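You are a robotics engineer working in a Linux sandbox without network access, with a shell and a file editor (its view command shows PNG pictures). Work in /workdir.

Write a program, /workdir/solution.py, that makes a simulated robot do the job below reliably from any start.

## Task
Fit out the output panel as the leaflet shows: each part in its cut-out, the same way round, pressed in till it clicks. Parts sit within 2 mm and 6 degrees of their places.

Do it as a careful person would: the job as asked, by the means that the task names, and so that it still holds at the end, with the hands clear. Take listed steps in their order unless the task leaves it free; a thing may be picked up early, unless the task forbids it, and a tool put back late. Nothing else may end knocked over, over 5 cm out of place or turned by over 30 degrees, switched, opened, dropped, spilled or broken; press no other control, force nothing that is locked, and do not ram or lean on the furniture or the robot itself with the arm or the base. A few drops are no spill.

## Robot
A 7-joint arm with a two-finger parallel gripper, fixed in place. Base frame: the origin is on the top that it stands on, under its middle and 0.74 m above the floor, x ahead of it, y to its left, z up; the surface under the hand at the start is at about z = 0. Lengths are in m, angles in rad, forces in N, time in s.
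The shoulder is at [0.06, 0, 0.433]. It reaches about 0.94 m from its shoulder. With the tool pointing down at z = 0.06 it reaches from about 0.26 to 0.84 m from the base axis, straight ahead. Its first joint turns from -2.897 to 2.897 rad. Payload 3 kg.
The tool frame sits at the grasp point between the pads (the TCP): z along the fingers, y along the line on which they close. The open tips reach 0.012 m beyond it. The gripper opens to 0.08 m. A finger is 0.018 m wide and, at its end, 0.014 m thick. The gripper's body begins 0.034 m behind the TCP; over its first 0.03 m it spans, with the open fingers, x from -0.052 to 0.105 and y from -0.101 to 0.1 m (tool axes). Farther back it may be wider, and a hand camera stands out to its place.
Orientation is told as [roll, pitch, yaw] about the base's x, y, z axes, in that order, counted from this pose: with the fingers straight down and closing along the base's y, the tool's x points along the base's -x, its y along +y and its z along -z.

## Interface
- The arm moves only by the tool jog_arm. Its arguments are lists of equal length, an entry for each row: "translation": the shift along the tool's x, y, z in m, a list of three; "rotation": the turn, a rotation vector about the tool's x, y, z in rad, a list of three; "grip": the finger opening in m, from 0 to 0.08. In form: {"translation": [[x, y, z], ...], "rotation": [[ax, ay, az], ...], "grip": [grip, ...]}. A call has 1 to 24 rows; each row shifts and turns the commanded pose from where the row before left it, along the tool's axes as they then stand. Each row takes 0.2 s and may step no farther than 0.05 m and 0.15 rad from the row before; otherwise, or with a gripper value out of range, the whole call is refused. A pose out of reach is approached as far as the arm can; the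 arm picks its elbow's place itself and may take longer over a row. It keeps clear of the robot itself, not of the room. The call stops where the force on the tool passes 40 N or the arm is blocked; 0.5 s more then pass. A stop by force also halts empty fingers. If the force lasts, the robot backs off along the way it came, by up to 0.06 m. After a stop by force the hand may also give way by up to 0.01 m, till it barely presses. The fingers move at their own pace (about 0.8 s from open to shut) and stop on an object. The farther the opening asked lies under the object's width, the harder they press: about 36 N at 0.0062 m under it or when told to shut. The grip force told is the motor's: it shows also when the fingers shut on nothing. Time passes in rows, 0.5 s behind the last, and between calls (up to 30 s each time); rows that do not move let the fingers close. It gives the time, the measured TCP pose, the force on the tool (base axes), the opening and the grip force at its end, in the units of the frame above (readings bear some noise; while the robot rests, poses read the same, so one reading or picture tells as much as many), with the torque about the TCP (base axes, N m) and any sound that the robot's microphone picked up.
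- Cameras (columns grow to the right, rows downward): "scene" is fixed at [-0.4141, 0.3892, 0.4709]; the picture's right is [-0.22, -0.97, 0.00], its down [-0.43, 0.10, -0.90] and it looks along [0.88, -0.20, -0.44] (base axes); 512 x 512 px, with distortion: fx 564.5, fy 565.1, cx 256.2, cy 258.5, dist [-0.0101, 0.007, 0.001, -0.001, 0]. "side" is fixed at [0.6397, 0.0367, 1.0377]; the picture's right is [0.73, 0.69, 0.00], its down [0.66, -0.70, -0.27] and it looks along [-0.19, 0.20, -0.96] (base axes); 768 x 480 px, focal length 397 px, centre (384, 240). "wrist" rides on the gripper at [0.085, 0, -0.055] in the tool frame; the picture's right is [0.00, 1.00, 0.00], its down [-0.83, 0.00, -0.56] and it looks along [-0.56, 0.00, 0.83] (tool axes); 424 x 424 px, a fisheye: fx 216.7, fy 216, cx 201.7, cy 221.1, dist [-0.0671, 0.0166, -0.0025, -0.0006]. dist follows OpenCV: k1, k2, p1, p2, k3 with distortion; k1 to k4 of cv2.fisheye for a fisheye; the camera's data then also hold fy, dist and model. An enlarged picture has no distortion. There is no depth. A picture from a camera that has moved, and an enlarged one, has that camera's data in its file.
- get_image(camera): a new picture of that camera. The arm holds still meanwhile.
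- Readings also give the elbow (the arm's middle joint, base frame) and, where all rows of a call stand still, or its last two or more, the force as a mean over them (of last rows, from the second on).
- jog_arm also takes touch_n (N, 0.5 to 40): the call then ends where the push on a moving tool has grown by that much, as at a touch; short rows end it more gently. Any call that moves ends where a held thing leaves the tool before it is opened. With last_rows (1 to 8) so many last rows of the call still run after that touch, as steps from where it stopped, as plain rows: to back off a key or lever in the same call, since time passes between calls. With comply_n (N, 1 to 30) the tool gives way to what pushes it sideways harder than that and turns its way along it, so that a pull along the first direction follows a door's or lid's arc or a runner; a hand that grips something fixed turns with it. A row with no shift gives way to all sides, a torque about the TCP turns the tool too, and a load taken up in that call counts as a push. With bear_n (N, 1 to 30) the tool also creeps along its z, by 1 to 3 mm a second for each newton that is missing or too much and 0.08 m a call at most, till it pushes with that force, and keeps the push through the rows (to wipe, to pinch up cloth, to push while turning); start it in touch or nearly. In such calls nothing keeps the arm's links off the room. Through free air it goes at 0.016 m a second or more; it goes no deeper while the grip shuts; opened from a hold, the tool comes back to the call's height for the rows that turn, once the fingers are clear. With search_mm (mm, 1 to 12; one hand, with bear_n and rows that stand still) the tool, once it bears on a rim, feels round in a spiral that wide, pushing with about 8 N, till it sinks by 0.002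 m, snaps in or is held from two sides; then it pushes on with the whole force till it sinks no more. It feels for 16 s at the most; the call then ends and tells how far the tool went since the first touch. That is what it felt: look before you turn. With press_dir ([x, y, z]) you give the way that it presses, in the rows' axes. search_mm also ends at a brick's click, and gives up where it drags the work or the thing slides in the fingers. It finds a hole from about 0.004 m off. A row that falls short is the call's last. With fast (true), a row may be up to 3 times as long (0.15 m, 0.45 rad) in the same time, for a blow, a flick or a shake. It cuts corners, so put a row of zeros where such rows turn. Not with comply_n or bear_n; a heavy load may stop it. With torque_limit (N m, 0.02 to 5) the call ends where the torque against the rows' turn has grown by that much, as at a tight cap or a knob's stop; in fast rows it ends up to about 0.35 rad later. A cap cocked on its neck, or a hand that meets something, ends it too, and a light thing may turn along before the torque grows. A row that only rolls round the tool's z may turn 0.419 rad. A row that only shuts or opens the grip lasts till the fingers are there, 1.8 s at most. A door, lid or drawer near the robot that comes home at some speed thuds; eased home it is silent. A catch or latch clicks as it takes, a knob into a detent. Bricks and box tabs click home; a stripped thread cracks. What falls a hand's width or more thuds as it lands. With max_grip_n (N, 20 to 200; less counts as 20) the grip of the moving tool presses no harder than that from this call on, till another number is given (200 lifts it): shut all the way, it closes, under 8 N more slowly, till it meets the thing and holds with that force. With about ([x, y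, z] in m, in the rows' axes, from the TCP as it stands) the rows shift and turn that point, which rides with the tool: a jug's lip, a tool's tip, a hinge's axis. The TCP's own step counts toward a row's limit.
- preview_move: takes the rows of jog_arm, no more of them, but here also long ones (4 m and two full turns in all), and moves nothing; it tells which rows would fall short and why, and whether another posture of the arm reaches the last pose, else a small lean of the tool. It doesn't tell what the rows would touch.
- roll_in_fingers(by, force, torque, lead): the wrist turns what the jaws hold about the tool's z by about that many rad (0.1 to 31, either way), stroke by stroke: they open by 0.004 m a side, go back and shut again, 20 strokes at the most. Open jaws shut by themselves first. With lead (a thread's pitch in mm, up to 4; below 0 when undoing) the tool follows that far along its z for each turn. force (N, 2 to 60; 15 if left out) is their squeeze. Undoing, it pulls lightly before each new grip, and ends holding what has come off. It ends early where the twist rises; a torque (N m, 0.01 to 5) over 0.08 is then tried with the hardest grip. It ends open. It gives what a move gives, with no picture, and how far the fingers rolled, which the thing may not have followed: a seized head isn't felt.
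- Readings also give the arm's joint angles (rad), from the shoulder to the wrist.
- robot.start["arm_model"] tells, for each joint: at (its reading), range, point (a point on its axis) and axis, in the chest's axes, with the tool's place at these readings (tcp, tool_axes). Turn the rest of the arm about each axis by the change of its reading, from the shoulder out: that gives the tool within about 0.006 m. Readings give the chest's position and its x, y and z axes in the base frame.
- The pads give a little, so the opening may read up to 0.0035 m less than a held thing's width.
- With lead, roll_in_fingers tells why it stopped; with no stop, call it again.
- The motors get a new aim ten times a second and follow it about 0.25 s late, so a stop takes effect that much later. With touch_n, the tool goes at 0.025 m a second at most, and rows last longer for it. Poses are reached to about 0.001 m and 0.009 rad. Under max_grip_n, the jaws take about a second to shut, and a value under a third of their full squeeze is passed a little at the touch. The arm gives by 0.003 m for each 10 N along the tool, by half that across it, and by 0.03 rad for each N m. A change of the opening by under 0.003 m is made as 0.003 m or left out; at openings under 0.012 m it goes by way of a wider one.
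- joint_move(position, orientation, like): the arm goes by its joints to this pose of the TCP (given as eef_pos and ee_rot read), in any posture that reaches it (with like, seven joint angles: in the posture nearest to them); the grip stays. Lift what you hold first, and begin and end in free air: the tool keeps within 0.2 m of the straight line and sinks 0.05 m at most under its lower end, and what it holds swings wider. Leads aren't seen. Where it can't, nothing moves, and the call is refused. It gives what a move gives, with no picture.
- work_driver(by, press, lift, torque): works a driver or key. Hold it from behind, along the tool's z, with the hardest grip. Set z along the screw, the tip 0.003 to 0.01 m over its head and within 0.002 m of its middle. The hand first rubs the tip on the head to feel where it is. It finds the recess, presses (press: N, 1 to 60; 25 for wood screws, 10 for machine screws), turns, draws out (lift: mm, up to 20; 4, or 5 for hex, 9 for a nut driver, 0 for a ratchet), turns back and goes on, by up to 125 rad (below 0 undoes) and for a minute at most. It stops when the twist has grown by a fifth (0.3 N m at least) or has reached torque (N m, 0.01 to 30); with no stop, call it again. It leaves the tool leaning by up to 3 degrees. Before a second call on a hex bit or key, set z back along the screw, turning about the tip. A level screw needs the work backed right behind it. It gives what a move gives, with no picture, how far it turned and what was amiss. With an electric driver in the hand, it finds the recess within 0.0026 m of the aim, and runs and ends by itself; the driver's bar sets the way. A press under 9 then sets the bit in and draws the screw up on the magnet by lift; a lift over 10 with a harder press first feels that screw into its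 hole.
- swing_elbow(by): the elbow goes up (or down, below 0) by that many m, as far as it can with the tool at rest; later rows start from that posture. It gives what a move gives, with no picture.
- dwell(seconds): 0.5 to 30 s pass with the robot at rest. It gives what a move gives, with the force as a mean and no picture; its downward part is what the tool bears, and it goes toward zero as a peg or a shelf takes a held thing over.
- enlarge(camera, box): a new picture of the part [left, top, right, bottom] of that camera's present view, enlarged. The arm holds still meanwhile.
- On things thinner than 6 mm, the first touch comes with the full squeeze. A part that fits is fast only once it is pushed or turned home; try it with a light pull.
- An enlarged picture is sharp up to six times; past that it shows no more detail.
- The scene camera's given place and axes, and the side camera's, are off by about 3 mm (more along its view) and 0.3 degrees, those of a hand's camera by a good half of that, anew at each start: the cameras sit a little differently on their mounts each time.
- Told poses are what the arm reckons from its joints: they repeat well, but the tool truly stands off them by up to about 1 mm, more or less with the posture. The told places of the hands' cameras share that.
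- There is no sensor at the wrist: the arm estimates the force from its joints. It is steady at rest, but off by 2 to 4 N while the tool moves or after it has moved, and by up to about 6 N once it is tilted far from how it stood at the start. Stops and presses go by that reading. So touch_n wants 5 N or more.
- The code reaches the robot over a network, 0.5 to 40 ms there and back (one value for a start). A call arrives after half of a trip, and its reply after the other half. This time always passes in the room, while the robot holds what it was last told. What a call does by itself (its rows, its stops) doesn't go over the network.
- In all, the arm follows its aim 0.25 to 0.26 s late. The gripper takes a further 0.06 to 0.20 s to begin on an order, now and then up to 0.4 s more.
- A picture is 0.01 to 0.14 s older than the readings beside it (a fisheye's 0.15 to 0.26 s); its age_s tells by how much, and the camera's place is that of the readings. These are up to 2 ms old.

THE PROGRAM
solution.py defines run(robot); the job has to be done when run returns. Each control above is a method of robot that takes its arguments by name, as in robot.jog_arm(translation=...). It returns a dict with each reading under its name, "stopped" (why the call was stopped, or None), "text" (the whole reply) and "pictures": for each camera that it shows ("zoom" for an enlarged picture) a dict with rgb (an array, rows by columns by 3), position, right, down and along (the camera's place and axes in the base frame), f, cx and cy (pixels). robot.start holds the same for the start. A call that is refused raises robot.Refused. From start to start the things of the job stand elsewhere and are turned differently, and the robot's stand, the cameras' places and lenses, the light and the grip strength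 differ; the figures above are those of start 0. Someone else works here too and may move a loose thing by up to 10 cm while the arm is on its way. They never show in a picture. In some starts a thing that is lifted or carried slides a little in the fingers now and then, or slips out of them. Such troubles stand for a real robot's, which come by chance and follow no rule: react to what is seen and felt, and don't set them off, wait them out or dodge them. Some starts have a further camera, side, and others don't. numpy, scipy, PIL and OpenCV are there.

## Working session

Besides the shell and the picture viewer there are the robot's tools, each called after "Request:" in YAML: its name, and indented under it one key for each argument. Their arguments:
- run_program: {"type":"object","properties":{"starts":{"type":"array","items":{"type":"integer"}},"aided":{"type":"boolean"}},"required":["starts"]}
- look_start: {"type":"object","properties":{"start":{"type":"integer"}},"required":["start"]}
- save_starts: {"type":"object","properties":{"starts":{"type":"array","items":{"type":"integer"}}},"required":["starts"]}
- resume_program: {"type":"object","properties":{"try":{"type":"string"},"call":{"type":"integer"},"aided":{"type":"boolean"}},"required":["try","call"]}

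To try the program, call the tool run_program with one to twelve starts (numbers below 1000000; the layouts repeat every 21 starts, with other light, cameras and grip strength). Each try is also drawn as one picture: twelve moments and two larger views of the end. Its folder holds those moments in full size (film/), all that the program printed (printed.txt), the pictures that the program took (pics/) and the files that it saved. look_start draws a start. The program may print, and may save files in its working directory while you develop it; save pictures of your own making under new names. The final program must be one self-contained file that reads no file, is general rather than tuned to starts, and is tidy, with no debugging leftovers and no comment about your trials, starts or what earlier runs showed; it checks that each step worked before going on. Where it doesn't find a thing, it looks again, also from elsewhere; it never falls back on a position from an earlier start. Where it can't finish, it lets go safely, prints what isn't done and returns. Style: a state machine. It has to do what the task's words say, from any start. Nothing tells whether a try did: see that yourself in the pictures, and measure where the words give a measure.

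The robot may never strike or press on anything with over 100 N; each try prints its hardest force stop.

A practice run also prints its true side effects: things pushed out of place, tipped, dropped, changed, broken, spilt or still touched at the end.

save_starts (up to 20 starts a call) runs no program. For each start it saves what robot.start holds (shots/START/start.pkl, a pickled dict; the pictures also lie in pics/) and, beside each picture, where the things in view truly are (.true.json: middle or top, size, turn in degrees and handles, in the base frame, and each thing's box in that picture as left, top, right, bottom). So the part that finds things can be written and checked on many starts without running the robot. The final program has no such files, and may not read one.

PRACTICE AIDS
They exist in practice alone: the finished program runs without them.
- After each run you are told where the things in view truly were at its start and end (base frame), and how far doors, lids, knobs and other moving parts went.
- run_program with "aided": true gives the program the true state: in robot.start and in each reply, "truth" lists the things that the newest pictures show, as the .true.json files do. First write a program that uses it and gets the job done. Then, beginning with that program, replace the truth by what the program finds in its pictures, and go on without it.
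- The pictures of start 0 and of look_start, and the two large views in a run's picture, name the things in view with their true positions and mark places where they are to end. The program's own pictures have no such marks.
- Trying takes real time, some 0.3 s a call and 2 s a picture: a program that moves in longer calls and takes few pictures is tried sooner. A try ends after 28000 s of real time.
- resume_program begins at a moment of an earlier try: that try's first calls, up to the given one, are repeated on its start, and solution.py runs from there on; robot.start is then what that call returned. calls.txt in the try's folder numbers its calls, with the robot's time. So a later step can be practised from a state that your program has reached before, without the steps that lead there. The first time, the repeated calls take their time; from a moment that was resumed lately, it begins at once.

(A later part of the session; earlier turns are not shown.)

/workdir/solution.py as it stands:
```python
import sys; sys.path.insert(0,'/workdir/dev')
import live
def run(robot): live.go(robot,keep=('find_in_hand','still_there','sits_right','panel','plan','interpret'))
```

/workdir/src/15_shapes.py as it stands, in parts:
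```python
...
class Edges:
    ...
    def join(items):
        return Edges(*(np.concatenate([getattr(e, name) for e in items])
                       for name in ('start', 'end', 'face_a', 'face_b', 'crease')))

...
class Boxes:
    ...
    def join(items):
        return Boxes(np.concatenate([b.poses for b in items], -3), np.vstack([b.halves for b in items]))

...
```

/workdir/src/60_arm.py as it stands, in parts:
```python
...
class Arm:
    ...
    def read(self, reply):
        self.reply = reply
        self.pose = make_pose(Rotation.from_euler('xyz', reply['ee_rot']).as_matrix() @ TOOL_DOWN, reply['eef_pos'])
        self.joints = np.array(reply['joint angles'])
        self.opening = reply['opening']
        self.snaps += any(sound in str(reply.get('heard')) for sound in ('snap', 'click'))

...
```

```bash
cd /workdir; cat src/40_vision.py src/50_bench.py
```

```text
# ---------------------------------------------------------------------------------------------
# Pictures, and fitting shapes to their edges
# ---------------------------------------------------------------------------------------------

class View:
    """A picture of the hand's camera; `mount` corrects the camera's told place."""

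    def __init__(self, picture, mount, opening):
        self.rgb, self.opening = picture['rgb'], opening
        axes = np.array([picture['right'], picture['down'], picture['along']], float).T
        self.told = make_pose(Rotation.from_matrix(axes).as_matrix(), picture['position'])
        self.pose = self.told @ mount
        self.tool = self.told @ invert(CAMERA_IN_TOOL)
        self.focal = np.array([picture['f'], picture.get('fy', picture['f'])], float)
        self.middle = np.array([picture['cx'], picture['cy']]) - 0.5
        self.fisheye = picture['dist'] if picture.get('model') == 'fisheye' else None
        self.size = np.array(self.rgb.shape[1::-1])
        self._tones = {}

    @property
    def eye(self):
        return self.pose[:3, 3]

    @cached_property
    def hand(self):
        """The hand as a shape that blocks the view, and its pose."""
        boxes = Boxes.join([HAND_BOXES.only([0]), finger_boxes(self.opening)])
        return boxes.grown(1.2 * MM).as_screen(), self.tool

    def project(self, points):
        local = (points - self.eye) @ self.pose[:3, :3]
        if self.fisheye is None:
            plane = local[..., :2] / np.maximum(local[..., 2:], 1e-4)
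        else:
            angle = np.arctan2(length(local[..., :2]), local[..., 2])
            bent = angle * (1 + sum(k * angle ** (2 * i + 2) for i, k in enumerate(self.fisheye)))
            plane = unit(local[..., :2]) * bent[..., None]
        return plane * self.focal + self.middle

    def rays(self, pixels):
        """Unit rays through pixels of an enlarged picture."""
        plane = (pixels - self.middle) / self.focal
        return unit(np.c_[plane, np.ones(len(plane))] @ self.pose[:3, :3].T)

    def contains(self, pixels, border=0.0):
        return ((pixels >= border) & (pixels <= self.size - 1 - border)).all(-1)

    def shows(self, points, screens=(), slack=1.5 * MM):
        """Which points lie in the picture, hidden neither by the hand nor by the screens."""
        shown = self.contains(self.project(points), 3)
        for screen, place in (self.hand, *screens):
            back = invert(place)
            shown[shown] = ~screen.hides(carry(back, self.eye), carry(back, points[shown]), slack)
        return shown

    def pixel_size(self, points):
        return float(np.mean((points - self.eye) @ self.pose[:3, 2]) / self.focal[0])

    def tones(self, blur):
        """The picture smoothed, on a scale on which dark and light edges weigh alike."""
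        if blur not in self._tones:
            smooth = cv2.GaussianBlur(self.rgb.astype(np.float32), (0, 0), blur)
            self._tones[blur] = np.log(smooth + 20)
        return self._tones[blur]


def sample(image, pixels):
    """Values of an image at pixels (any leading axes)."""
    flat = pixels.reshape(len(pixels), -1, 2).astype(np.float32)
    values = cv2.remap(image, flat, None, cv2.INTER_LINEAR, borderMode=cv2.BORDER_REPLICATE)
    return values.reshape(pixels.shape[:-1] + image.shape[2:])


@dataclass
class Matches:
    """Edge samples of a shape in one view, and where the picture has an edge across each."""
    view: View
    samples: np.ndarray
    pixels: np.ndarray
    across: np.ndarray
    weight: np.ndarray
    scale: float

    def errors(self, pose):
        """How far the samples lie off the picture's edges, in m at their distance."""
        off = self.view.project(carry(pose, self.samples)) - self.pixels
        return np.sum(off * self.across, 1) * self.scale


def match_edges(view, shape, pose, reach, screens):
    """Looks for the picture's edges within `reach` of the shape's; `screens` may hide it."""
    index = shape.visible_samples(carry(invert(pose), view.eye))
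    index = index[view.shows(carry(pose, shape.samples[index]), screens)]
    if len(index) < 4:
        return None
    points = carry(pose, shape.samples[index])
    pixels = view.project(points)
    along = unit(view.project(points + 0.1 * MM * shape.tangents[index] @ pose[:3, :3].T) - pixels)
    across = along[:, ::-1] * [1, -1]
    scale = view.pixel_size(points)
    radius = max(reach / scale, 2.0)
    step = 1.0 if radius < 14 else 2.0
    offsets = np.arange(-np.ceil(radius / step) - 2, np.ceil(radius / step) + 3) * step
    strip = (pixels[:, None, None] + across[:, None, None] * offsets[:, None, None]
             + along[:, None, None] * np.array([-2.5, 0, 2.5])[:, None])
    profile = sample(view.tones(step), strip).mean(2)
    slope = length(profile[:, 2:] - profile[:, :-2])
    before, here, after = slope[:, :-2], slope[:, 1:-1], slope[:, 2:]
    offsets = offsets[2:-2]
    floor = np.clip(3 * np.percentile(slope, 25), 0.02, 0.06)
    strength = np.clip((here - floor) / (here + 2 * floor), 0, 1) * ((here >= before) & (here > after))
    best = (strength * np.exp(-0.5 * (offsets / (0.7 * radius)) ** 2)).argmax(1)
    rows = np.arange(len(best))
    before, here, after = before[rows, best], here[rows, best], after[rows, best]
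    fine = np.clip(0.5 * (before - after) / np.minimum(before - 2 * here + after, -1e-6), -0.5, 0.5)
    found = pixels + across * (offsets[best] + fine * step)[:, None]
    return Matches(view, shape.samples[index], found, across, strength[rows, best], scale)


def match_views(views, shape, pose, reach, screens):
    return [m for m in (match_edges(view, shape, pose, reach, screens) for view in views) if m]


def robust_step(errors, weight, spread, stiffness, pull=0.0):
    """One reweighted Gauss-Newton step for a function of a few small numbers."""
    count = len(stiffness)
    base = errors(np.zeros(count))
    jacobian = np.array([(errors(e) - base) / 1e-5 for e in np.eye(count) * 1e-5]).T
    step = np.zeros(count)
    for _ in range(4):
        w = weight / (1 + ((base + jacobian @ step) / spread) ** 2) ** 2 / spread ** 2
        normal = jacobian.T @ (jacobian * w[:, None]) + np.diag(stiffness)
        step = -np.linalg.solve(normal, jacobian.T @ (w * base) + stiffness * pull)
    return step


def edge_support(found, errors):
    """The share of a shape's visible edges that the pictures bear out."""
    weight = np.concatenate([m.weight for m in found])
    tolerance = np.concatenate([np.full(len(m.weight), max(0.4 * MM, m.scale)) for m in found])
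    return float(np.mean(np.minimum(3 * weight, 1) * np.exp(-0.5 * (errors / tolerance) ** 2)))


def fit_edges(views, shape, pose, reaches_mm, screens=(), free=(1, 1, 1, 1, 1, 1), axes=np.eye(3)):
    """Refines a pose on the edges in the views; also tells the share of edges borne out.

    `free` tells along and about which of the `axes` the pose may change.
    """
    basis = np.kron(np.eye(2), axes)
    stiffness = np.where(free, [1 / (2 * MM) ** 2] * 3 + [1 / 0.1 ** 2] * 3, 1e16)
    support = 0.0
    for reach in np.array(reaches_mm) * MM:
        found = match_views(views, shape, pose, reach, screens)
        if not found:
            return pose, 0.0
        pivot = carry(pose, shape.middle)

        def errors(step):
            moved = nudge(pose, basis @ step, pivot)
            return np.concatenate([m.errors(moved) for m in found])

        step = robust_step(errors, np.concatenate([m.weight for m in found]), reach * 0.6, stiffness)
        support = edge_support(found, errors(step))
        pose = nudge(pose, basis @ step, pivot)
    return pose, support


def calibrate(views, pallet, screens=()):
    """The pallet's pose and the camera's mount, from pictures of the cut-outs from all sides."""
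    mount, support = np.eye(4), 0.0
    spreads = np.array([9 * MM, 9 * MM, 1 * MM, 0.002, 0.002, 0.1] + [2 * MM] * 3 + [0.004] * 3)
    for reach in np.array([5, 4, 3, 2, 1, 0.7, 0.5]) * MM:
        for view in views:
            view.pose = view.told @ mount
        found = match_views(views, CUT_OUTS, pallet, reach, screens)
        if not found:
            return pallet, mount, 0.0

        def stepped(step):
            return nudge(pallet, step[:6], pallet[:3, 3]), mount @ make_pose(turn(step[9:]), step[6:9])

        def errors(step):
            moved, remounted = stepped(step)
            for view in views:
                view.pose = view.told @ remounted
            return np.concatenate([m.errors(moved) for m in found])

        pull = np.r_[0, 0, pallet[2, 3], np.cross(Z, pallet[:3, 2]), mount[:3, 3], turn_vector(mount[:3, :3])]
        step = robust_step(errors, 0.02 * np.concatenate([m.weight for m in found]), reach * 0.5,
                           1 / spreads ** 2, pull)
        support = edge_support(found, errors(step))
        pallet, mount = stepped(step)
    return pallet, mount, support


def find_pallet(view):
    """Where the orange trays and the light panel are in a picture, and how well they show."""
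    cell, count = 5 * MM, 360
    axis = (np.arange(count) - count // 2) * cell
    blue, green, red = cv2.split(view.tones(0.7)[..., ::-1])
    orange = np.clip((red - blue) / 0.4, 0, 1) * np.clip((green - blue) / 0.15, 0, 1)
    light = np.clip((np.minimum(red, blue) - np.median(green)) / 0.3, 0, 1)
    layers = []
    for image, height, inside in ((orange, 22 * MM, np.isclose(GROUND, 22 * MM)),
                                  (light, PANEL_TOP * MM, np.isclose(GROUND, PANEL_TOP * MM))):
        pixels = view.project(grid(axis, axis, [height])[:, [1, 0, 2]]).reshape(count, count, 2)
        inside = cv2.resize(inside.astype(np.float32), None, fx=MM / cell, fy=MM / cell, interpolation=cv2.INTER_AREA)
        around = cv2.dilate(inside, np.ones((9, 9))) - inside
        template = inside / inside.sum() - around / around.sum()
        layers.append((np.pad(sample(image, pixels) * view.contains(pixels), 75), template))
    best = (-np.inf, None)
    for yaw in np.arange(0, 360, 2.0):
        warp = cv2.getRotationMatrix2D((139.5, 79.5), -yaw, 1) + [[0, 0, 75 - 139.5], [0, 0, 75 - 79.5]]
        score = sum(cv2.matchTemplate(plan, cv2.warpAffine(template, warp, (151, 151)), cv2.TM_CCORR)
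                    for plan, template in layers) / 2
        row, column = np.unravel_index(score.argmax(), score.shape)
        if score[row, column] > best[0]:
            best = (score[row, column], make_pose(about_z(yaw * DEG), [axis[column], axis[row], 0]))
    return best[1], best[0]


def find_leaflet(views, pallet):
    """The pose of the leaflet, a light board behind the pallet, and the share of edges seen."""
    options = grid(np.arange(-260, 261, 12) * MM, np.arange(120, 301, 8) * MM, np.arange(-15, 16, 3) * DEG)
    poses = pallet @ make_pose(about_z(options[:, 2]), np.c_[options[:, :2], np.zeros(len(options))])
    along, up = np.linspace(-0.19, 0.19, 9), np.linspace(0.02, 0.2, 5)
    inner, outer = (carry(LEAFLET_LEAN, np.vstack([grid(along, [gap], [0]), grid([gap - 0.21, 0.21 - gap], up, [0])]))
                    for gap in (0.008, -0.008))
    score = np.zeros(len(poses))
    for view in views:
        light = cv2.GaussianBlur(view.tones(1.0).min(2), (0, 0), 1.5)
        inside, outside = (view.project(carry(poses, points)) for points in (inner, outer))
        step = np.clip(sample(light, inside) - sample(light, outside), -0.6, 0.6)
        score += np.sum(step * (view.contains(inside) & view.contains(outside)), 1)
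    return fit_edges(views, LEAFLET, poses[score.argmax()], (10, 7, 5, 4), free=(1, 1, 0, 0, 0, 1))
# ---------------------------------------------------------------------------------------------
# What is known of the bench
# ---------------------------------------------------------------------------------------------

STAND = STAND_BOXES.grown(3 * MM).as_screen()
LEAFLET_ZONE = Boxes.of(((-450, 450), (130, 400), (0, 280)))


@dataclass(eq=False)
class Part:
    kind: Kind
    pose: np.ndarray
    facing_known: bool = False

    @property
    def centre(self):
        return carry(self.pose, self.kind.shape.middle)

    @property
    def tilt(self):
        return angle_between(self.pose[:3, 2], Z)

    @property
    def boxes(self):
        return self.kind.boxes.at(self.pose)


class Bench:
    """The places of the pallet, the leaflet and the parts, as last seen."""

    def __init__(self, pallet):
        self.pallet = pallet
        self.leaflet = None
        self.white = None
        self.loose = []
        self.fitted = {}
        self.tried = []

    def point(self, x, y, z):
        """A point given in mm on the pallet."""
        return carry(self.pallet, np.array([x, y, z]) * MM)

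    def parts(self, without=()):
        return [part for part in (*self.loose, *self.fitted.values()) if part not in without]

    def needed(self, kind):
        """How many parts of a kind are still to be fitted."""
        return sum(slot.kind is kind and slot not in self.fitted for slot in SLOTS)

    def missing(self, kind):
        """How many of those have not been found."""
        return self.needed(kind) - sum(part.kind is kind for part in self.loose)

    def has_room(self, part):
        """Whether a part could lie where it seems to, clear of the middles of the others."""
        return all(length(part.centre - other.centre) > 12 * MM for other in self.parts())

    def add(self, part, keep=()):
        """Notes a loose part; if there is one too many of its kind, the nearest older one has moved."""
        if not self.missing(part.kind):
            self.loose.remove(min((other for other in self.loose if other.kind is part.kind and other not in keep),
                                  key=lambda other: length(other.centre - part.centre)))
        self.loose.append(part)

    def scenery(self, without=()):
        """Everything that shows in pictures, as shapes with their poses."""
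        fixed = [(FIXTURE, self.pallet), (STAND, np.eye(4))]
        if self.leaflet is not None:
            fixed.append((LEAFLET, self.leaflet))
        return fixed + [(part.kind.shape, part.pose) for part in self.parts(without)]

    def obstacles(self, without=()):
        leaflet = LEAFLET_ZONE.at(self.pallet) if self.leaflet is None else LEAFLET_BOXES.at(self.leaflet)
        return Boxes.join([FIXTURE_BOXES.at(self.pallet), STAND_BOXES, leaflet]
                          + [part.boxes for part in self.parts(without)])

    def staleness(self, tools):
        """For each tool pose, how often a part has been reached for in much the same way before."""
        tried = np.reshape(self.tried, (-1, 1, 4, 4))
        alike = ((length((tools - tried)[..., :3, 3]) < 8 * MM) & (length((tools - tried)[..., :3, 1]) < 0.3)
                 & (length((tools - tried)[..., :3, 2]) < 0.3))
        return alike.sum(0)

    def in_sight(self, eyes, points):
        """Which points (columns) the fixed things leave in sight of which eyes (rows)."""
        origins, ends = np.repeat(eyes, len(points), 0), np.tile(points, (len(eyes), 1))
        clear = np.ones(len(ends), bool)
        for shape, pose in self.scenery(without=self.parts()):
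            back = invert(pose)
            depth = shape.cast(carry(back, origins), unit(ends - origins) @ back[:3, :3].T)[0]
            clear &= depth > length(ends - origins) - 8 * MM
        return clear.reshape(len(eyes), -1)
```

```bash
cd /workdir; cat src/55_recognition.py; cat dev/live.py dev/lg.py dev/fw.py dev/v1.py dev/lib.py dev/ed.py
```

```text
# ---------------------------------------------------------------------------------------------
# Telling the parts by their colours and shapes
# ---------------------------------------------------------------------------------------------

# Middle and spread of brightness, red over green and blue over green: logarithms against the panel.
COLOURS = [(BLACK, -1.75, 0.28, 0.00, 0.050, -0.01, 0.030), (BLACK, -1.20, 0.26, 0.02, 0.014, 0.015, 0.012),
           (WHITE, 0.18, 0.20, 0.02, 0.012, -0.04, 0.016),
           (RED, -1.10, 0.30, 1.45, 0.280, 0.01, 0.040), (RED, -0.55, 0.25, 0.85, 0.200, -0.015, 0.020),
           (BLUE, -1.05, 0.28, -0.57, 0.150, 0.52, 0.060), (BLUE, -0.50, 0.20, -0.40, 0.110, 0.46, 0.080),
           (GREEN, -1.10, 0.32, -1.14, 0.180, -0.68, 0.060), (GREEN, -0.65, 0.26, -0.75, 0.140, -0.53, 0.080),
           (METAL, -0.40, 0.45, 0.00, 0.050, -0.02, 0.030),
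           (DISPLAY, -1.00, 0.28, 0.27, 0.110, 0.01, 0.015),
           (TABLE, -0.85, 0.32, -0.27, 0.038, -0.095, 0.018),
           (PALLET, -0.65, 0.33, -0.073, 0.014, 0.048, 0.015),
           (TRAY, -0.55, 0.30, 0.27, 0.018, -0.46, 0.035),
           (PANEL, -0.04, 0.17, 0.00, 0.009, 0.00, 0.010)]
RASTER = 140
SIGHT_LINES = sphere_points(300)


def render(view, scenery, depth=None, material=None):
    """Distance and material of what a view should show, on the raster; may add to earlier ones."""
    rays = view.rays((grid(np.arange(RASTER), np.arange(RASTER))[:, ::-1] + 0.5) * view.size / RASTER - 0.5)
    depth = np.full(len(rays), np.inf) if depth is None else depth.copy()
    material = np.full(len(rays), UNKNOWN) if material is None else material.copy()
    for shape, pose in scenery:
        back = invert(pose)
        distance, found, _ = shape.cast(carry(back, view.eye), rays @ back[:3, :3].T)
        nearer = distance < depth
        depth[nearer], material[nearer] = distance[nearer], found[nearer]
    return depth, material


def coarse_picture(view):
    return cv2.resize(view.rgb.astype(np.float32), (RASTER, RASTER), interpolation=cv2.INTER_AREA).reshape(-1, 3)


def panel_colour(views, bench):
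    return np.median(np.vstack([coarse_picture(view)[render(view, [*bench.scenery(), view.hand])[1] == PANEL]
                                for view in views]), 0)


class Evidence:
    """How far each pixel of a view speaks for each of the parts' materials against what is known."""

    def __init__(self, view, bench, without=()):
        self.view, self.place = view, tuple(view.eye)
        value = coarse_picture(view) / bench.white + 0.05
        red, green, blue = np.log(value).T
        features = np.array([(red + green + blue) / 3, red - green, blue - green])
        self.likelihood = np.zeros((UNKNOWN, RASTER * RASTER), np.float32)
        for material, *numbers in COLOURS:
            middle, spread = np.reshape(numbers, (3, 2, 1)).transpose(1, 0, 2)
            spread = np.hypot(spread, 0.005 / value.min(1))
            self.likelihood[material] += (1 + np.sum(((features - middle) / spread) ** 2, 0) / 6) ** -4.5 / spread.prod(0)
        self.fixed = render(view, [*bench.scenery(without=bench.parts()), view.hand])
        scale = RASTER / view.size[0]
        lens = np.array([[view.focal[0], 0, view.middle[0] + 0.5], [0, view.focal[1], view.middle[1] + 0.5], [0, 0, 1 / scale]])
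        self.projection = scale * lens @ invert(view.pose)[:3]
        self.weigh(bench.parts(without))

    def weigh(self, parts):
        """Sets the scores, taking these parts as known."""
        self.depth, expected = render(self.view, [(p.kind.shape, p.pose) for p in parts], *self.fixed)
        cell = self.view.size[0] / RASTER / self.view.focal[0] * np.median(np.minimum(self.depth, 1))
        patch = np.ones((2 * int(np.ceil(1.5 * MM / cell)) + 1,) * 2, np.uint8)
        about = np.array([cv2.dilate((expected == m).astype(np.uint8).reshape(RASTER, RASTER), patch).ravel()
                          for m in range(UNKNOWN + 1)])
        about[[TABLE, TRAY]] = 1
        known = (self.likelihood * about[:UNKNOWN]).max(0)
        own = self.likelihood[:PART_MATERIALS]
        best = own.max(0)
        scores = (own - known - 0.3 * (best - own)) / (best + known + 4)
        scores[:, about[UNKNOWN] > 0] = np.minimum(scores[:, about[UNKNOWN] > 0], 0) * 0.5
        scores[:, expected == UNKNOWN] = 0
        scores = scores.reshape(-1, RASTER, RASTER)
        scores = np.minimum(scores, cv2.morphologyEx(scores.max(0), cv2.MORPH_OPEN, np.ones((3, 3))))
        self.scores = np.pad(scores, ((0, 0), (1, 1), (1, 1))).reshape(PART_MATERIALS, -1)
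        self.depth = np.pad(self.depth.reshape(RASTER, RASTER), 1).ravel().astype(np.float32)

    def cells(self, poses, points):
        """Index of the raster cell for points (3 x m) at each pose; cells outside lie on a blank rim."""
        matrix = (self.projection @ poses).astype(np.float32)
        u, v, w = np.moveaxis(matrix[..., :3] @ points + matrix[..., 3:], -2, 0)
        w = np.maximum(w, 1e-3)
        return (np.clip(v / w + 1, 0, RASTER + 1).astype(np.int32) * (RASTER + 2)
                + np.clip(u / w + 1, 0, RASTER + 1).astype(np.int32))


class Skin:
    """Points spread over a shape, and the area that each stands for along each line of sight."""

    def __init__(self, shape, count):
        size = np.ptp(shape.corners, axis=0)
        area = 2 * np.sum(size * np.roll(size, 1)) / count
        points, materials, normals = [], [], []
        for axis, sign in product(range(3), (1, -1)):
            share = int(round(np.prod(size) / size[axis] / area))
            spread = np.c_[np.full(share, sign), (np.arange(share) + 0.5) / share - 0.5,
                           (np.arange(share) * 0.618034 + 0.3) % 1 - 0.5]
            origins = shape.middle + np.roll(spread, axis, 1) * size
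            directions = np.tile(-sign * np.eye(3)[axis], (share, 1))
            depth, material, normal = shape.cast(origins, directions)
            keep = np.isfinite(depth) & (np.abs(normal).argmax(1) == axis)
            points.append(origins[keep] + directions[keep] * depth[keep, None])
            materials.append(material[keep])
            normals.append(normal[keep] / np.abs(normal[keep, axis, None]))
        points, self.materials, normals = (np.concatenate(a) for a in (points, materials, normals))
        hidden = np.array([shape.hides(shape.middle + line, points) for line in SIGHT_LINES])
        self.areas = (np.maximum(SIGHT_LINES @ normals.T, 0) * ~hidden * area / MM ** 2).astype(np.float32)
        self.points = points.T.astype(np.float32)
        self.middle = shape.middle

    def agreement(self, poses, evidence):
        """For each pose, the area in mm2 that a view bears out on average, and the area it shows."""
        borne_out = shown = 0
        for item in evidence:
            towards = item.view.eye - carry(poses, self.middle)
            sight = np.einsum('ni,nij->nj', unit(towards), poses[:, :3, :3])
            distance = length(towards)[:, None] - (sight @ (self.points - self.middle[:, None])) - 4 * MM
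            cells = item.cells(poses, self.points)
            areas = self.areas[(sight @ SIGHT_LINES.T).argmax(1)] * (distance < item.depth[cells])
            borne_out = borne_out + np.einsum('nm,nm->n', areas, item.scores[self.materials, cells])
            shown = shown + areas.sum(1)
        return borne_out / len(evidence), shown / len(evidence)


@cache
def skin_of(kind, count):
    return Skin(kind.shape, count)


def unrest(poses, kind, pallet):
    """How far poses sink into the ground, or float over it, in mm."""
    on_pallet = invert(pallet) @ poses
    points = carry(on_pallet, skin_of(kind, 60).points.T)
    sunk = (ground_height(points, LOW_GROUND) - points[..., 2]).max(1)
    return np.maximum(sunk / MM - 1, 0) + 0.3 * np.maximum(-sunk / MM - 6, 0)


def search_poses(kind, seed, evidence, pallet, rng):
    """The few poses of a kind of part near a point that best fit the colours in the views."""
    middle = kind.shape.middle

    def merit(poses, count):
        return skin_of(kind, count).agreement(poses, evidence)[0] * (1 - 0.03 * np.minimum(unrest(poses, kind, pallet), 25))

    def climb(poses, rounds, count):
        for keep, reach in rounds:
            poses = poses[np.argsort(-merit(poses, count))[:keep]]
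            steps = rng.normal(size=(len(poses), 16, 6)) * np.repeat([reach * MM, 1.4 * reach * MM / kind.shape.radius], 3)
            steps *= rng.random(steps.shape) < 0.6
            steps[:, 0] = 0
            tried = nudge(poses[:, None], steps, carry(poses, middle)[:, None])
            poses = tried[np.arange(len(poses)), merit(tried.reshape(-1, 4, 4), count).reshape(-1, 16).argmax(1)]
        return poses[np.argsort(-merit(poses, count))]

    count = 300 if kind.round else 900
    turns = Rotation.random(count, random_state=rng).as_matrix()
    poses = make_pose(turns, seed + rng.normal(size=(count, 3)) * 3 * MM) @ shift(-middle)
    poses = climb(poses, ((30, 4), (24, 3), (16, 3), (12, 2), (8, 2), (6, 1.5), (4, 1)), 150)
    flips = shift(middle) @ make_pose(Rotation.create_group('O').as_matrix()) @ shift(-middle)
    poses = np.concatenate([poses[0] @ flips, poses[1:]])
    return climb(poses, ((14, 1.5), (12, 1.5), (10, 1), (8, 1), (8, 0.7), (8, 0.5)), 400)


def find_seeds(evidence, bench, low, high):
    """Points between two corners (on the pallet, mm) where the views agree on something unknown."""
    axes = [np.arange(a, b, 3) for a, b in zip(low, high)]
    points = grid(*axes) * MM
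    free = points[:, 2] > ground_height(points) + 2 * MM
    points = carry(bench.pallet, points)
    votes = {}
    for item in evidence:
        cells = item.cells(np.eye(4), points.T.astype(np.float32))
        seen = length(points - item.view.eye) < item.depth[cells]
        vote = np.where(seen, item.scores.max(0)[cells], np.nan)
        votes[item.place] = np.fmax(votes.get(item.place, vote), vote)
    votes = np.nan_to_num(np.array(list(votes.values())))
    solid = free & (np.sum(votes > 0.3, 0) >= 2) & (votes.min(0) > -0.3)
    density = gaussian_filter(solid.reshape([len(a) for a in axes]).astype(np.float32), 2.0, mode='constant')
    peaks = (density == maximum_filter(density, 9)) & (density > 0.12)
    seeds = []
    for index in sorted(np.flatnonzero(peaks), key=lambda i: -density.flat[i]):
        seed = points[index]
        for _ in range(3):
            seed = points[solid & (length(points - seed) < 20 * MM)].mean(0)
        if all(length(seed - other) > 15 * MM for other in seeds):
            seeds.append(seed)
    return seeds


def best_views(evidence, point):
    """Of the views from each place, the one that shows the surroundings of a point best."""
    around = point + 25 * MM * sphere_points(12)
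    chosen = {}
    for item in sorted(evidence, key=lambda e: e.view.pixel_size(point) / (0.01 + e.view.shows(around).mean()) ** 3):
        if item.view.contains(item.view.project(point)):
            chosen.setdefault(item.place, item)
    return list(chosen.values())


@dataclass
class Finding:
    """A guess at a part: the area in mm2 and the shares of area and edges that views bear out."""
    part: Part
    area: float
    agreement: float
    support: float

    @property
    def merit(self):
        return self.area * (self.support + 0.1)

    @property
    def convincing(self):
        return self.area > 90 and self.agreement > 0.4 and self.support > 0.42 and self.agreement + self.support > 1.0


def examine(seed, kinds, evidence, bench, rng):
    """The best guesses at what lies at a point."""
    views, findings = [item.view for item in evidence], []
    searched = {kind: search_poses(kind, seed, evidence, bench.pallet, rng) for kind in kinds}
    areas = {kind: skin_of(kind, 400).agreement(poses, evidence)[0] for kind, poses in searched.items()}
    for kind, poses in searched.items():
        tried = []
        for pose, area in zip(poses, areas[kind]):
            same = any(pose[:3, 2] @ old[:3, 2] > 0.97 and (kind.round or abs(pose[:3, 0] @ old[:3, 0]) > 0.97)
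                       for old in tried)
            if same or len(tried) == 4 or area < max(0.8 * areas[kind][0], 0.5 * max(a[0] for a in areas.values())):
                continue
            tried.append(pose)
            pose, support = fit_edges(views, kind.shape, pose, (2, 1.5, 1, 0.7), bench.scenery())
            area, shown = skin_of(kind, 400).agreement(pose[None], evidence)
            findings.append(Finding(Part(kind, pose), area[0], area[0] / max(shown[0], 1), support))
    return findings


def mark_contrast(kind, pose, views, screens):
    """How clearly the marks that tell a part's facing stand out where this pose puts them."""
    rings = [ring for material, ring in kind.shape.marks if material == kind.cue]
    inner = carry(pose, np.vstack([(ring + ring.mean(0)) / 2 for ring in rings]))
    outer = carry(pose, np.vstack([(ring + np.roll(ring, -1, 0)) / 2
                                   + 1.6 * MM * unit(np.cross(np.roll(ring, -1, 0) - ring, Z)) for ring in rings]))
    steps = [sample(view.tones(1.0), view.project(inner)).mean() - sample(view.tones(1.0), view.project(outer)).mean()
             for view in views if unit(view.eye - inner[0]) @ pose[:3, 2] > 0.3
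             and view.shows(inner, [*screens, (kind.shape, pose)]).all()]
    return (1 if kind.cue == WHITE else -1) * np.mean(steps) if steps else 0.0


def settle_facing(part, views, screens):
    """Turns a part's pose about its axis to the way round that its marks show, if they do."""
    kind = part.kind
    if kind.cue is None:
        part.facing_known = True
        return
    poses = [fit_edges(views, kind.shape, part.pose @ make_pose(about_z(2 * np.pi * i / kind.turns)), (1, 0.7), screens)[0]
             for i in range(kind.turns)]
    contrasts = np.array([mark_contrast(kind, pose, views, screens) for pose in poses])
    second, first = np.sort(contrasts)[-2:]
    part.facing_known = first > 0.12 and first > 2 * second
    if part.facing_known:
        part.pose = poses[contrasts.argmax()]


def interpret(views, bench, middle, reach, rng):
    """Renews what is known of the loose parts within `reach` (x, y in mm) of a point on the pallet.

    Returns the parts found and the points at which something stays unexplained.
    """
    def on_pallet(point):
        return carry(invert(bench.pallet), point)[:2] / MM

    def inside(part, border):
        return np.all(np.abs(on_pallet(part.centre) - on_pallet(middle)) < np.array(reach) - border)

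    def plausible(guess):
        part = guess.part
        return (guess.convincing and part.kind in kinds and inside(part, 2) and bench.has_room(part)
                and unrest(part.pose[None], part.kind, bench.pallet)[0] < 3)

    if len({tuple(view.eye) for view in views}) < 2:
        return [], []
    doubted = [part for part in bench.loose if inside(part, 10)]
    bench.loose = [part for part in bench.loose if part not in doubted]
    evidence = [Evidence(view, bench) for view in views]
    found, examined = [], {}
    while True:
        kinds = [kind for kind in KINDS if bench.needed(kind) > sum(part.kind is kind for part in found)]
        seeds = find_seeds(evidence, bench, np.r_[on_pallet(middle) - reach, 3], np.r_[on_pallet(middle) + reach, 88])
        leaders = []
        for seed in seeds[:8] if kinds else ():
            if tuple(seed) not in examined:
                examined[tuple(seed)] = examine(seed, kinds, best_views(evidence, seed), bench, rng)
            leaders += sorted(filter(plausible, examined[tuple(seed)]), key=lambda guess: guess.merit)[-1:]
        if not leaders:
            break
        part = max(leaders, key=lambda guess: guess.agreement + guess.support).part
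        settle_facing(part, [item.view for item in best_views(evidence, part.centre)], bench.scenery())
        bench.add(part, keep=found)
        found.append(part)
        for item in evidence:
            item.weigh(bench.parts())
    for part in doubted:
        area, shown = skin_of(part.kind, 400).agreement(part.pose[None], evidence)
        if bench.missing(part.kind) and bench.has_room(part) and area[0] >= 0.35 * shown[0]:
            bench.add(part)
    return found, seeds


def find_in_hand(view, part, likely, bench):
    """The pose of a held part, at one of the `likely` poses or slid from there, and its edge support.

    One picture tells little of distance and slant, so a change in them has to earn its place.
    """
    kind, across, pads = part.kind, view.tool[:3, 1], carry(view.tool, 4 * MM * Z)
    sight = unit(np.cross(across, np.cross(pads - view.eye, across)))
    axes = np.c_[np.cross(across, sight), across, sight]

    def refined(guess, turns):
        return fit_edges([view], kind.shape, guess, (2.5, 1.5, 1, 0.6), (), (1, 1, 0, turns, turns, turns), axes)

    def change(a, b):
        """How far the part has moved level and upright between two poses, and how far it has turned."""
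        moved = carry(b @ invert(a), pads) - pads
        return length(moved[:2]), abs(moved[2]), angle_between(a[:3, 2], b[:3, 2]) if kind.round else pose_gap(a, b)[1]

    def merit(fit):
        return fit[1] - min(np.dot(change(pose, fit[0]), [0.035 / MM, 0.012 / MM, 0.009 / DEG]) for pose in likely)

    slides = np.arange(-14, 15, 2) * MM
    aside, away, swing = grid(slides, slides, np.arange(-36, 37, 9) * DEG).T
    steps = np.c_[np.c_[aside, 0 * aside, away] @ axes.T, np.outer(swing, across)]
    poses = nudge(likely[0], steps, pads)
    area = skin_of(kind, 400).agreement(poses, [Evidence(view, bench, without=[part])])[0]
    guesses = [*likely, *raised(likely[0], -np.arange(2, 11, 2) * MM)]
    for _ in range(5):
        guesses.append(poses[area.argmax()])
        area[length((steps - steps[area.argmax()]) * [1, 1, 1, 0.025, 0.025, 0.025]) < 5 * MM] = -np.inf
    fits = [refined(guess, turns) for guess in guesses for turns in (0, 1)]
    leader = max(fits, key=merit)[0]
    fits += [refined(shift(away * MM * sight) @ leader, turns) for away in (-4, -2, 2, 4) for turns in (0, 1)]
    pose, support = max(fits, key=merit)
    polished = fit_edges([view], kind.shape, pose, (1, 0.7, 0.5))
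    return polished if np.all(np.less(change(pose, polished[0]), (1.2 * MM, 1.2 * MM, 2.5 * DEG))) else (pose, support)
"""Runs the job from src with logging."""
import lib, pickle, traceback, copy
from lib import *
from rec import Rec
def raw(x):
    if isinstance(x,View): d=dict(x.__dict__); d['_tones']={}; d.pop('hand',None); return ('view',d)
    if isinstance(x,Part): return ('part',x.kind.name,x.pose.copy())
    if isinstance(x,Bench): return dict(pallet=x.pallet,leaflet=x.leaflet,white=x.white,loose=[raw(p) for p in x.loose],fitted=[(SLOTS.index(s),p.pose) for s,p in x.fitted.items()])
    if isinstance(x,dict): return {k:raw(v) for k,v in x.items()}
    if isinstance(x,(list,tuple)): return [raw(v) for v in x]
    return x
def go(robot,keep=('find_in_hand','still_there','sits_right','panel'),stop_after=None):
    R=Rec(robot); job=lib.Job(R); out=open('rec.pkl','wb'); cur=['']; trail=[]
    def dump(tag,**kw):
        if tag in keep: pickle.dump(dict(tag=tag,n=R.n,state=cur[0],bench=raw(job.bench),**raw(kw)),out); out.flush()
    def pp(p):
        c=carry(invert(job.bench.pallet),p.centre)/MM; return f'{p.kind.name.split()[-1]}({c[0]:.1f},{c[1]:.1f},{c[2]:.1f} t{p.tilt/DEG:.0f}{"" if p.facing_known else "?"})'
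    def delta(a,b,frame): # b relative to a in frame axes: mm, deg
        return np.r_[(b[:3,3]-a[:3,3])@frame/MM, turn_vector(b[:3,:3]@a[:3,:3].T)@frame/DEG].round(2)
    fe=lib.fit_edges
    def fit_edges(views,shape,pose,reaches,screens=(),free=(1,)*6,axes=np.eye(3)):
        p,s=fe(views,shape,pose,reaches,screens,free,axes)
        if cur[0] not in('search','inspect'):
            M=shift(shape.middle) if shape.radius<0.1 else shift([job.slot.x*MM,job.slot.y*MM,.048]) if job.slot and job.bench and shape is PANEL_EDGES else np.eye(4)
            R.log(f'     fit {"panel" if shape.radius>.1 else "part"} n={len(views)} free={"".join(str(int(f)) for f in free)} d={delta(pose@M,p@M,views[-1].tool[:3,:3])} sup={s:.2f}')
            if shape is PANEL_EDGES: dump('panel',views=views,pose=pose,got=p)
        return p,s
    lib.fit_edges=fit_edges
    it=lib.interpret
    def interpret(views,bench,middle,reach,rng):
        dump('interpret',views=views,middle=middle,reach=reach); t=time.time()
        f,left=it(views,bench,middle,reach,rng); R.log('     found',len(views),'views',[pp(p) for p in f],'left',[(carry(invert(bench.pallet),x)/MM).round() for x in left],f'{time.time()-t:.1f}s'); return f,left
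    lib.interpret=interpret
    fh=lib.find_in_hand
    def find_in_hand(view,part,likely,bench):
        c=cur[0]; cur[0]='search'; p,s=fh(view,part,likely,bench); cur[0]=c; dump('find_in_hand',view=view,kind=part.kind.name,expected=part.pose,got=p,likely=likely)
        d=delta(part.pose@shift(part.kind.shape.middle),p@shift(part.kind.shape.middle),view.tool[:3,:3]); R.log(f'     fit phand {d} sup={s:.2f}')
        if max(abs(d[:3]))>2 or max(abs(d[3:]))>6: trail.append(f'slid({d[0]:.0f},{d[2]:.0f},{length(d[3:]):.0f}|{s:.1f})')
        return p,s
    lib.find_in_hand=find_in_hand
    st=job.still_there
    def still_there(views):
        before=job.part.pose; dump('still_there',views=views,part=job.part)
        area,shown=skin_of(job.part.kind,400).agreement(before[None],[Evidence(views[-1],job.bench,[job.part])])
        r=st(views); R.log(f'     still_there {r} {area[0]:.0f}/{shown[0]:.0f}'); return r
    job.still_there=still_there
    sr=job.sits_right
    def sits_right(slot,views):
        r=sr(slot,views); dump('sits_right',views=views,slot=SLOTS.index(slot)); R.log('     sits_right',slot.kind.name,r); return r
    job.sits_right=sits_right
    ln=job.arm.line
    def line(goal,*a,**k):
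        r=ln(goal,*a,**k); R.log(f'        line ok={r} err={delta(goal,job.arm.pose,np.eye(3))}'); return r
    job.arm.line=line
    def wrap(name):
        f=getattr(job,name)
        def g():
            cur[0]=name; R.log(f'== {name} real={time.time()-R.t0:.0f} #{R.n}',pp(job.part) if job.part else '')
            if name=='plan': dump('plan',part=job.part)
            if name=='reach':
                m=job.move; G=m.grasp.poses[0]; T=m.pick.tool; Q=m.placing.station.tool
                txt=('F' if m.placing.slot else 'T')+f'{job.part.tilt/DEG:.0f}'
                trail.append(job.part.kind.name.split()[-1][:3]+txt)
                R.log(f'     move {txt} w={m.grasp.widths[0]/MM:.0f} open={m.pick.opening/MM:.0f} at={(G[:3,3]/MM).round()} tw={pose_gap(job.part.pose@G,T)[1]/DEG:.0f} tilt {angle_between(T[:3,2],-Z)/DEG:.0f}->{angle_between(Q[:3,2],-Z)/DEG:.0f} lean {angle_between(m.placing.goal[:3,2],Z)/DEG:.0f} to {(carry(invert(job.bench.pallet),m.placing.goal[:3,3])/MM).round()} cost {m.pick.cost:.1f}+{m.placing.station.cost:.1f} lane={unit((m.pick.mouth-T)[:3,3]).round(1)}')
            if name in('withdraw','back_off','let_go'): trail.append(name.upper())
            if stop_after and name=='choose' and len(job.bench.fitted)>=stop_after: return None
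            return f()
        g.__name__=name; setattr(job,name,g)
    for name in STATES: wrap(name)
    lo=job.lose
    def lose(p): trail.append('LOSE@'+cur[0]); R.log('     LOSE'); return lo(p)
    job.lose=lose
    try: job.run()
    except Exception: R.log(traceback.format_exc()); print(traceback.format_exc()[-600:])
    R.log('TRAIL',' '.join(trail),f'real={time.time()-R.t0:.0f} calls={R.n} fitted={len(job.bench.fitted) if job.bench else 0}')
    print(' '.join(trail),f'real={time.time()-R.t0:.0f}')
import re
_src=open('/workdir/src/80_job.py').read()
STATES=[n for n in re.findall(r'(?<!@property)\n    def (\w+)\(self\):',_src) if n not in('run','report','count_pick','glance','measure_hold','locate_seat')]
import sys,re,glob
f=sorted(glob.glob(f'/workdir/runs/*start{sys.argv[1]}/log.txt'))[-1] if sys.argv[1].isdigit() else f'/workdir/runs/{sys.argv[1]}/log.txt'
a,b=(int(sys.argv[2]),int(sys.argv[3])) if len(sys.argv)>3 else (0,99999); lvl=int(sys.argv[4]) if len(sys.argv)>4 else 1
n=0; out=''
for l in open(f):
    l=l.rstrip(); m=re.match(r'  #(\d+) (\w+) ',l)
    if m: n=int(m[1])
    if not a<=n<=b: continue
    if m:
        if m[2] in('dwell','enlarge','get_image'): continue
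        st=re.search(r"'stopped': .(.{0,70})",l); h=re.search(r"'heard': '([^']*)'",l)
        if 'REFUSED' in l: out+='\n'+l[:200]; continue
        if lvl<2 and not(st or h or 'max_grip' in l): continue
        F=re.search(r'F=(\[[^]]*\])',l)[1]; op=re.search(r'op=(\S+)',l)[1]; tn=re.search(r"touch_n': (\d+)",l)
        s=st[1] if st else ''
        s=re.sub(r'stopped in row (\d+): the force on the tool changed.*',r'TOUCH r\1',s)
        out+=f"\n   #{n} {m[2][:3]} {'T'+tn[1] if tn else ''} F={F} op={op} {s} {'HEARD '+h[1] if h else ''}"+(' '+re.search(r'(\[[^]]*\]) F=',l)[1] if lvl>=2 else '')
    elif 'line ok' in l:
        if lvl>=2 or 'False' in l: out+=' '+re.sub(r'\s+',' ',l.replace('line ok=',''))
    elif l.startswith('=='):
        if not re.match('== (choose|plan|reach|grip|verify)',l) or lvl>=2: out+='\n'+re.sub(r' real=\d+','',l)
    elif 'fit p' in l:
        if lvl>=1: out+='\n'+re.sub(r'\s+',' ',l).replace(' fit','    ')
    elif 'still_there' in l or 'sits_right' in l: out+=re.sub(r'\s+',' ',l)
    else: out+='\n'+l
print(out)
import sys,re,glob,subprocess
# context before the n-th occurrence of a pattern
s,pat=sys.argv[1],sys.argv[2]; nth=int(sys.argv[3]); back=int(sys.argv[4]); fwd=int(sys.argv[5]) if len(sys.argv)>5 else 0
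f=sorted(glob.glob(f'/workdir/runs/*start{s}/log.txt'))[-1]; n=0; k=0
for l in open(f):
    m=re.match(r'  #(\d+) ',l)
    if m: n=int(m[1])
    if re.search(pat,l):
        k+=1
        if k==nth: print('-----',s,subprocess.run(['python','/workdir/dev/lg.py',s,str(n-back),str(n+fwd),sys.argv[6] if len(sys.argv)>6 else '1'],capture_output=True,text=True).stdout.rstrip()); break
from lib import *
ims=[];lab=[]
for r in recs(sys.argv[1] if not sys.argv[1].isdigit() else int(sys.argv[1])):
    if r['n'] in eval(sys.argv[2]):
        for v in (r['views'][-int(sys.argv[3]):] if 'views' in r else [r['view']] if 'view' in r else []):
            ims.append(cv2.resize((255*(v.rgb/255.)**0.7).astype(np.uint8),(400,400),interpolation=cv2.INTER_AREA)); lab.append(f"{r['n']} {r['tag']}")
mont(ims,4,labels=lab)
import sys,glob,pickle,time,json,os
sys.path.insert(0,'/workdir/dev')
from show import mont
for _f in sorted(glob.glob('/workdir/src/*.py')): exec(compile(open(_f).read(),_f,'exec'))
np.set_printoptions(suppress=True,precision=3,linewidth=170)
def draw(v,items,im=None,gamma=0.7):
    if im is None: im=(255*(v.rgb/255.)**gamma).astype(np.uint8)
    for sh,pose,col in items:
        idx=sh.visible_samples(carry(invert(pose),v.eye)); u=v.project(carry(pose,sh.samples[idx])); u=np.round(u[v.contains(u,1)]).astype(int)
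        im[u[:,1],u[:,0]]=col
        if sh.radius>0.1: im[u[:,1]+1,u[:,0]]=col; im[u[:,1],u[:,0]+1]=col
    return im
def truth(s):
    d={}
    for f in glob.glob(f'/workdir/shots/{s}/pics/*.true.json'):
        for t in json.load(open(f))['things']: d[(t['name'],tuple(t['centre']))]=t
    return list(d.values())
def tpose(t,z=0): return make_pose(about_z(t['yaw']*DEG),[*t['centre'][:2],z])
def cook(x):
    if isinstance(x,tuple) and len(x)==2 and isinstance(x[0],str) and x[0]=='view':
        v=View.__new__(View); v.__dict__.update(x[1]); return v
    if isinstance(x,dict): return {k:cook(v) for k,v in x.items()}
    if isinstance(x,list): return [cook(v) for v in x]
    return x
def data(s): return cook(pickle.load(open(sorted(glob.glob(f'/workdir/runs/*_start{s}/data.pkl'))[-1],'rb')))
def wire(im,v,B,col):
    for P,h in zip(B.poses,B.halves):
        c=np.array([[i,j,k] for i in(-1,1) for j in (-1,1) for k in (-1,1)])*h
        for a in range(8):
            for b in (1,2,4):
                if not a&b:
                    p=carry(P,np.linspace(c[a],c[a|b],12)); p=p[(p-v.eye)@v.pose[:3,2]>0.01]
                    if len(p)>1: cv2.polylines(im,[np.clip(v.project(p)*16,-1e6,1e6).astype(np.int32)],False,col,1,cv2.LINE_AA,4)
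    return im
SETS=[1,2,3,4]+list(range(6,22)); BYNAME={k.name:k for k in KINDS}
def bench_of(D):
    b=Bench(D['pallet']); b.leaflet=D['leaflet']; b.white=panel_colour(D['cal'],b); return b
def evim(e):
    s=e.scores.max(0).reshape(RASTER+2,-1)[1:-1,1:-1]; m=e.scores.argmax(0).reshape(RASTER+2,-1)[1:-1,1:-1]
    col=np.array([[255,0,255],[255,255,255],[255,0,0],[0,90,255],[0,255,0],[255,255,0],[255,140,0]])
    im=np.where(s[...,None]>0,col[m]*s[...,None]+70*(1-s[...,None]),70*(1+s[...,None]))
    return cv2.resize(im.astype(np.uint8),tuple(e.view.size),interpolation=cv2.INTER_NEAREST)
def recs(run):
    f=open(sorted(glob.glob(f'/workdir/runs/*start{run}/rec.pkl'))[-1] if isinstance(run,int) else f'/workdir/runs/{run}/rec.pkl','rb')
    while True:
        try: r=cook(pickle.load(f))
        except Exception: return
        if 'part' in r: r['part']=Part(BYNAME[r['part'][1]],r['part'][2],True)
        B=r['bench']; b=Bench(B['pallet']); b.leaflet=B['leaflet']; b.white=B['white']; b.loose=[Part(BYNAME[k],p,True) for _,k,p in B['loose']]
        b.fitted={SLOTS[i]:Part(SLOTS[i].kind,p) for i,p in B['fitted']}; r['bench']=b
        if 'part' in r: r['part']=min(b.loose,key=lambda p:length(p.centre-r['part'].centre))
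        yield r
def sub(f,a,b):
    f='/workdir/src/'+f; s=open(f).read(); assert s.count(a)==1,(f,s.count(a),a); open(f,'w').write(s.replace(a,b))
def between(f,a,b,new):
    f='/workdir/src/'+f; s=open(f).read(); assert s.count(a)==1,(f,s.count(a),a); i=s.index(a); j=s.index(b,i+len(a)) if b else len(s); open(f,'w').write(s[:i]+new+s[j:])
```

```bash
cd /workdir; cp solution.py dev/stub.py; cat > dev/build.py <<'E'
import glob
open('/workdir/solution.py','w').write('\n\n'.join(open(f).read().rstrip()+'\n' for f in sorted(glob.glob('/workdir/src/*.py'))))
E
ls runs | tail -12; python dev/fw.py 51 'LOSE' 1 25 3 1 | cut -c1-220; grep -n 'back_off' runs/015_start51/log.txt | head -3
```

```text
014_start53
014_start54
015_start43
015_start51
015_start55
015_start56
015_start57
015_start58
015_start59
015_start60
015_start61
015_start62
----- 51 
     found 12 views ['switch(103.9,-85.0,23.9 t85?)', 'lamp(143.0,-139.4,7.1 t85)', 'breaker(233.7,52.3,23.4 t85)', 'module(262.4,-116.6,23.7 t83)', 'meter(272.7,115.4,26.2 t4)'] left [] 7.1s
== inspect #64 outlet(-209.8,-116.8,28.2 t0)
     found 3 views ['outlet(-210.8,-115.4,25.1 t0)'] left [] 0.6s
     move F0 w=46 open=58 at=[ 0.  0. 29.] tw=0 tilt 0->0 lean 0 to [-90.  -2.  35.] cost 0.4+1.7 lane=[ 0. -0.  1.]
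     part n=1 free=110000 d=[ 0.52 -1.99 -0.02 0. -0. -0. ] sup=0.92 still_there True 1723/2221
     part n=1 free=110000 d=[-0.25 0.1 0. 0. -0. -0. ] sup=0.90
     part n=2 free=111000 d=[-0.06 0.04 -0.02 0. -0. -0. ] sup=0.89 still_there True 1780/2071
   #83 jog  F=[-0.3, 0.2, 2.7] op=0.0452  
   #84 jog T15 F=[-1.6, -1.0, -1.2] op=0.029 stopped in row 10: the held thing left the tool; the commanded pose is   False err=[ 0.35 0.19 -15.3 -0.04 0.13 0.03]
== carry_over #85 outlet(-210.0,-117.3,25.1 t0)
     LOSE
== search #85 outlet(-210.0,-117.3,25.1 t0)
338:== back_off real=282 #215 outlet(-30.1,-3.4,65.3 t0)
371:== back_off real=305 #232 outlet(-30.0,-2.6,65.3 t0)
411:== back_off real=329 #253 outlet(-29.8,-3.4,65.8 t0)
```

```bash
cd /workdir; python dev/fw.py 51 '== back_off' 1 45 30 1 | cut -c1-220
```

```text
----- 51 
     phand [-0.14 -0.02 0.14 -0.32 -0.69 -0.26] sup=0.92
== set_down #172 outlet(0.9,-166.1,73.7 t1?)
   #174 jog T5 F=[0.4, 0.4, 1.2] op=0.0459 TOUCH r10   False err=[ 0.63 -0.9 1.75 0.2 0.1 0.15]
== inspect #176 outlet(0.6,-165.9,12.7 t0?)
     found 3 views ['outlet(3.2,-166.7,11.5 t0)'] left [] 0.5s
     move F0 w=46 open=58 at=[ 0.  0. 29.] tw=0 tilt 0->0 lean 0 to [-32.  -2.  35.] cost 0.0+1.9 lane=[ 0. -0.  1.]
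     part n=1 free=110000 d=[ 0.19 0.02 -0. 0. -0. -0. ] sup=0.91 still_there True 1986/2236
     part n=1 free=110000 d=[ 0.1 -0.48 -0. 0. 0. -0. ] sup=0.81
     part n=2 free=111000 d=[-0.21 -0.13 0.3 0. -0. -0. ] sup=0.85 still_there True 1892/2147
   #194 jog  F=[-0.9, 0.6, 1.3] op=0.0452  
== carry_over #195 outlet(3.3,-166.7,11.2 t0)
     phand [-0.48 -0.33 0.38 0.14 -0.47 0.1 ] sup=0.97
     phand [-0.64 0.28 0.4 -0.1 -0.21 -0.06] sup=0.93
== line_up #200 outlet(-32.5,-1.7,108.0 t1)
     panel n=1 free=111001 d=[-0.44 -0.75 2.84 0. 0. -0.15] sup=0.99
     phand [ 0.58 -0.17 0.05 -0.12 0.59 -0.21] sup=0.82
     panel n=1 free=111001 d=[-2.11 0.12 1.21 0. -0. -0.18] sup=0.67
     phand [ 0.06 -0.2 0.02 0.4 -0.2 0.36] sup=0.80
     panel n=1 free=111001 d=[ 2.35 1.52 -0.91 0. -0. -0.14] sup=0.70
     phand [-0.24 0.24 -0.1 -0.12 0.22 -0.05] sup=0.83
     panel n=1 free=111001 d=[ 2.42 1.73 -1.13 0. 0. -0.13] sup=0.72
== insert #213 outlet(-30.1,-3.4,65.3 t0)
   #215 jog T12 F=[0.2, 0.4, 1.9] op=0.0452 TOUCH r6   False err=[ 0.06 0.44 7.7 -0.04 0.05 -0.11]
== back_off #215 outlet(-30.1,-3.4,65.3 t0)
== carry_over #216 outlet(-30.1,-3.4,65.3 t0)
     phand [-0.1 0.15 0.14 -0.02 -0.2 -0.08] sup=0.91
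     phand [-0.01 -0.08 -0.13 -0.06 -0.22 -0.06] sup=0.94
== line_up #221 outlet(-32.2,-1.7,108.3 t0)
     panel n=1 free=111001 d=[-0.49 -0.72 2.71 0. 0. -0.14] sup=0.99
     phand [ 0.41 -0.06 -0.38 0.09 0.5 0.08] sup=0.82
     panel n=1 free=111001 d=[ 2.43 1.59 -1.02 0. 0. -0.15] sup=0.69
     phand [-0.04 -0.04 0.09 0.22 0.02 0.14] sup=0.81
     panel n=1 free=111001 d=[ 2.37 1.75 -1.01 -0. 0. -0.15] sup=0.71
== insert #230 outlet(-30.0,-2.6,65.3 t0)
   #232 jog T12 F=[-0.5, 0.6, 1.3] op=0.0452 TOUCH r9   False err=[-0.16 0.74 9.7 0.2 -0.22 -0.21]
== back_off #232 outlet(-30.0,-2.6,65.3 t0)
== carry_over #233 outlet(-30.0,-2.6,65.3 t0)
     phand [-0.8 0.35 0.24 -0.17 -0.3 -0.13] sup=0.90
     phand [ 0.4 -0.38 -0.07 -0.13 -0.12 -0.11] sup=0.91
== line_up #238 outlet(-31.9,-2.0,108.1 t0)
     panel n=1 free=111001 d=[-0.15 -0.71 2.76 0. 0. -0.15] sup=1.00
     phand [ 0.76 0.26 -0.15 0.11 0.56 0.09] sup=0.83
     panel n=1 free=111001 d=[-5.91 -0.78 3. 0. 0. -0.17] sup=0.94
```

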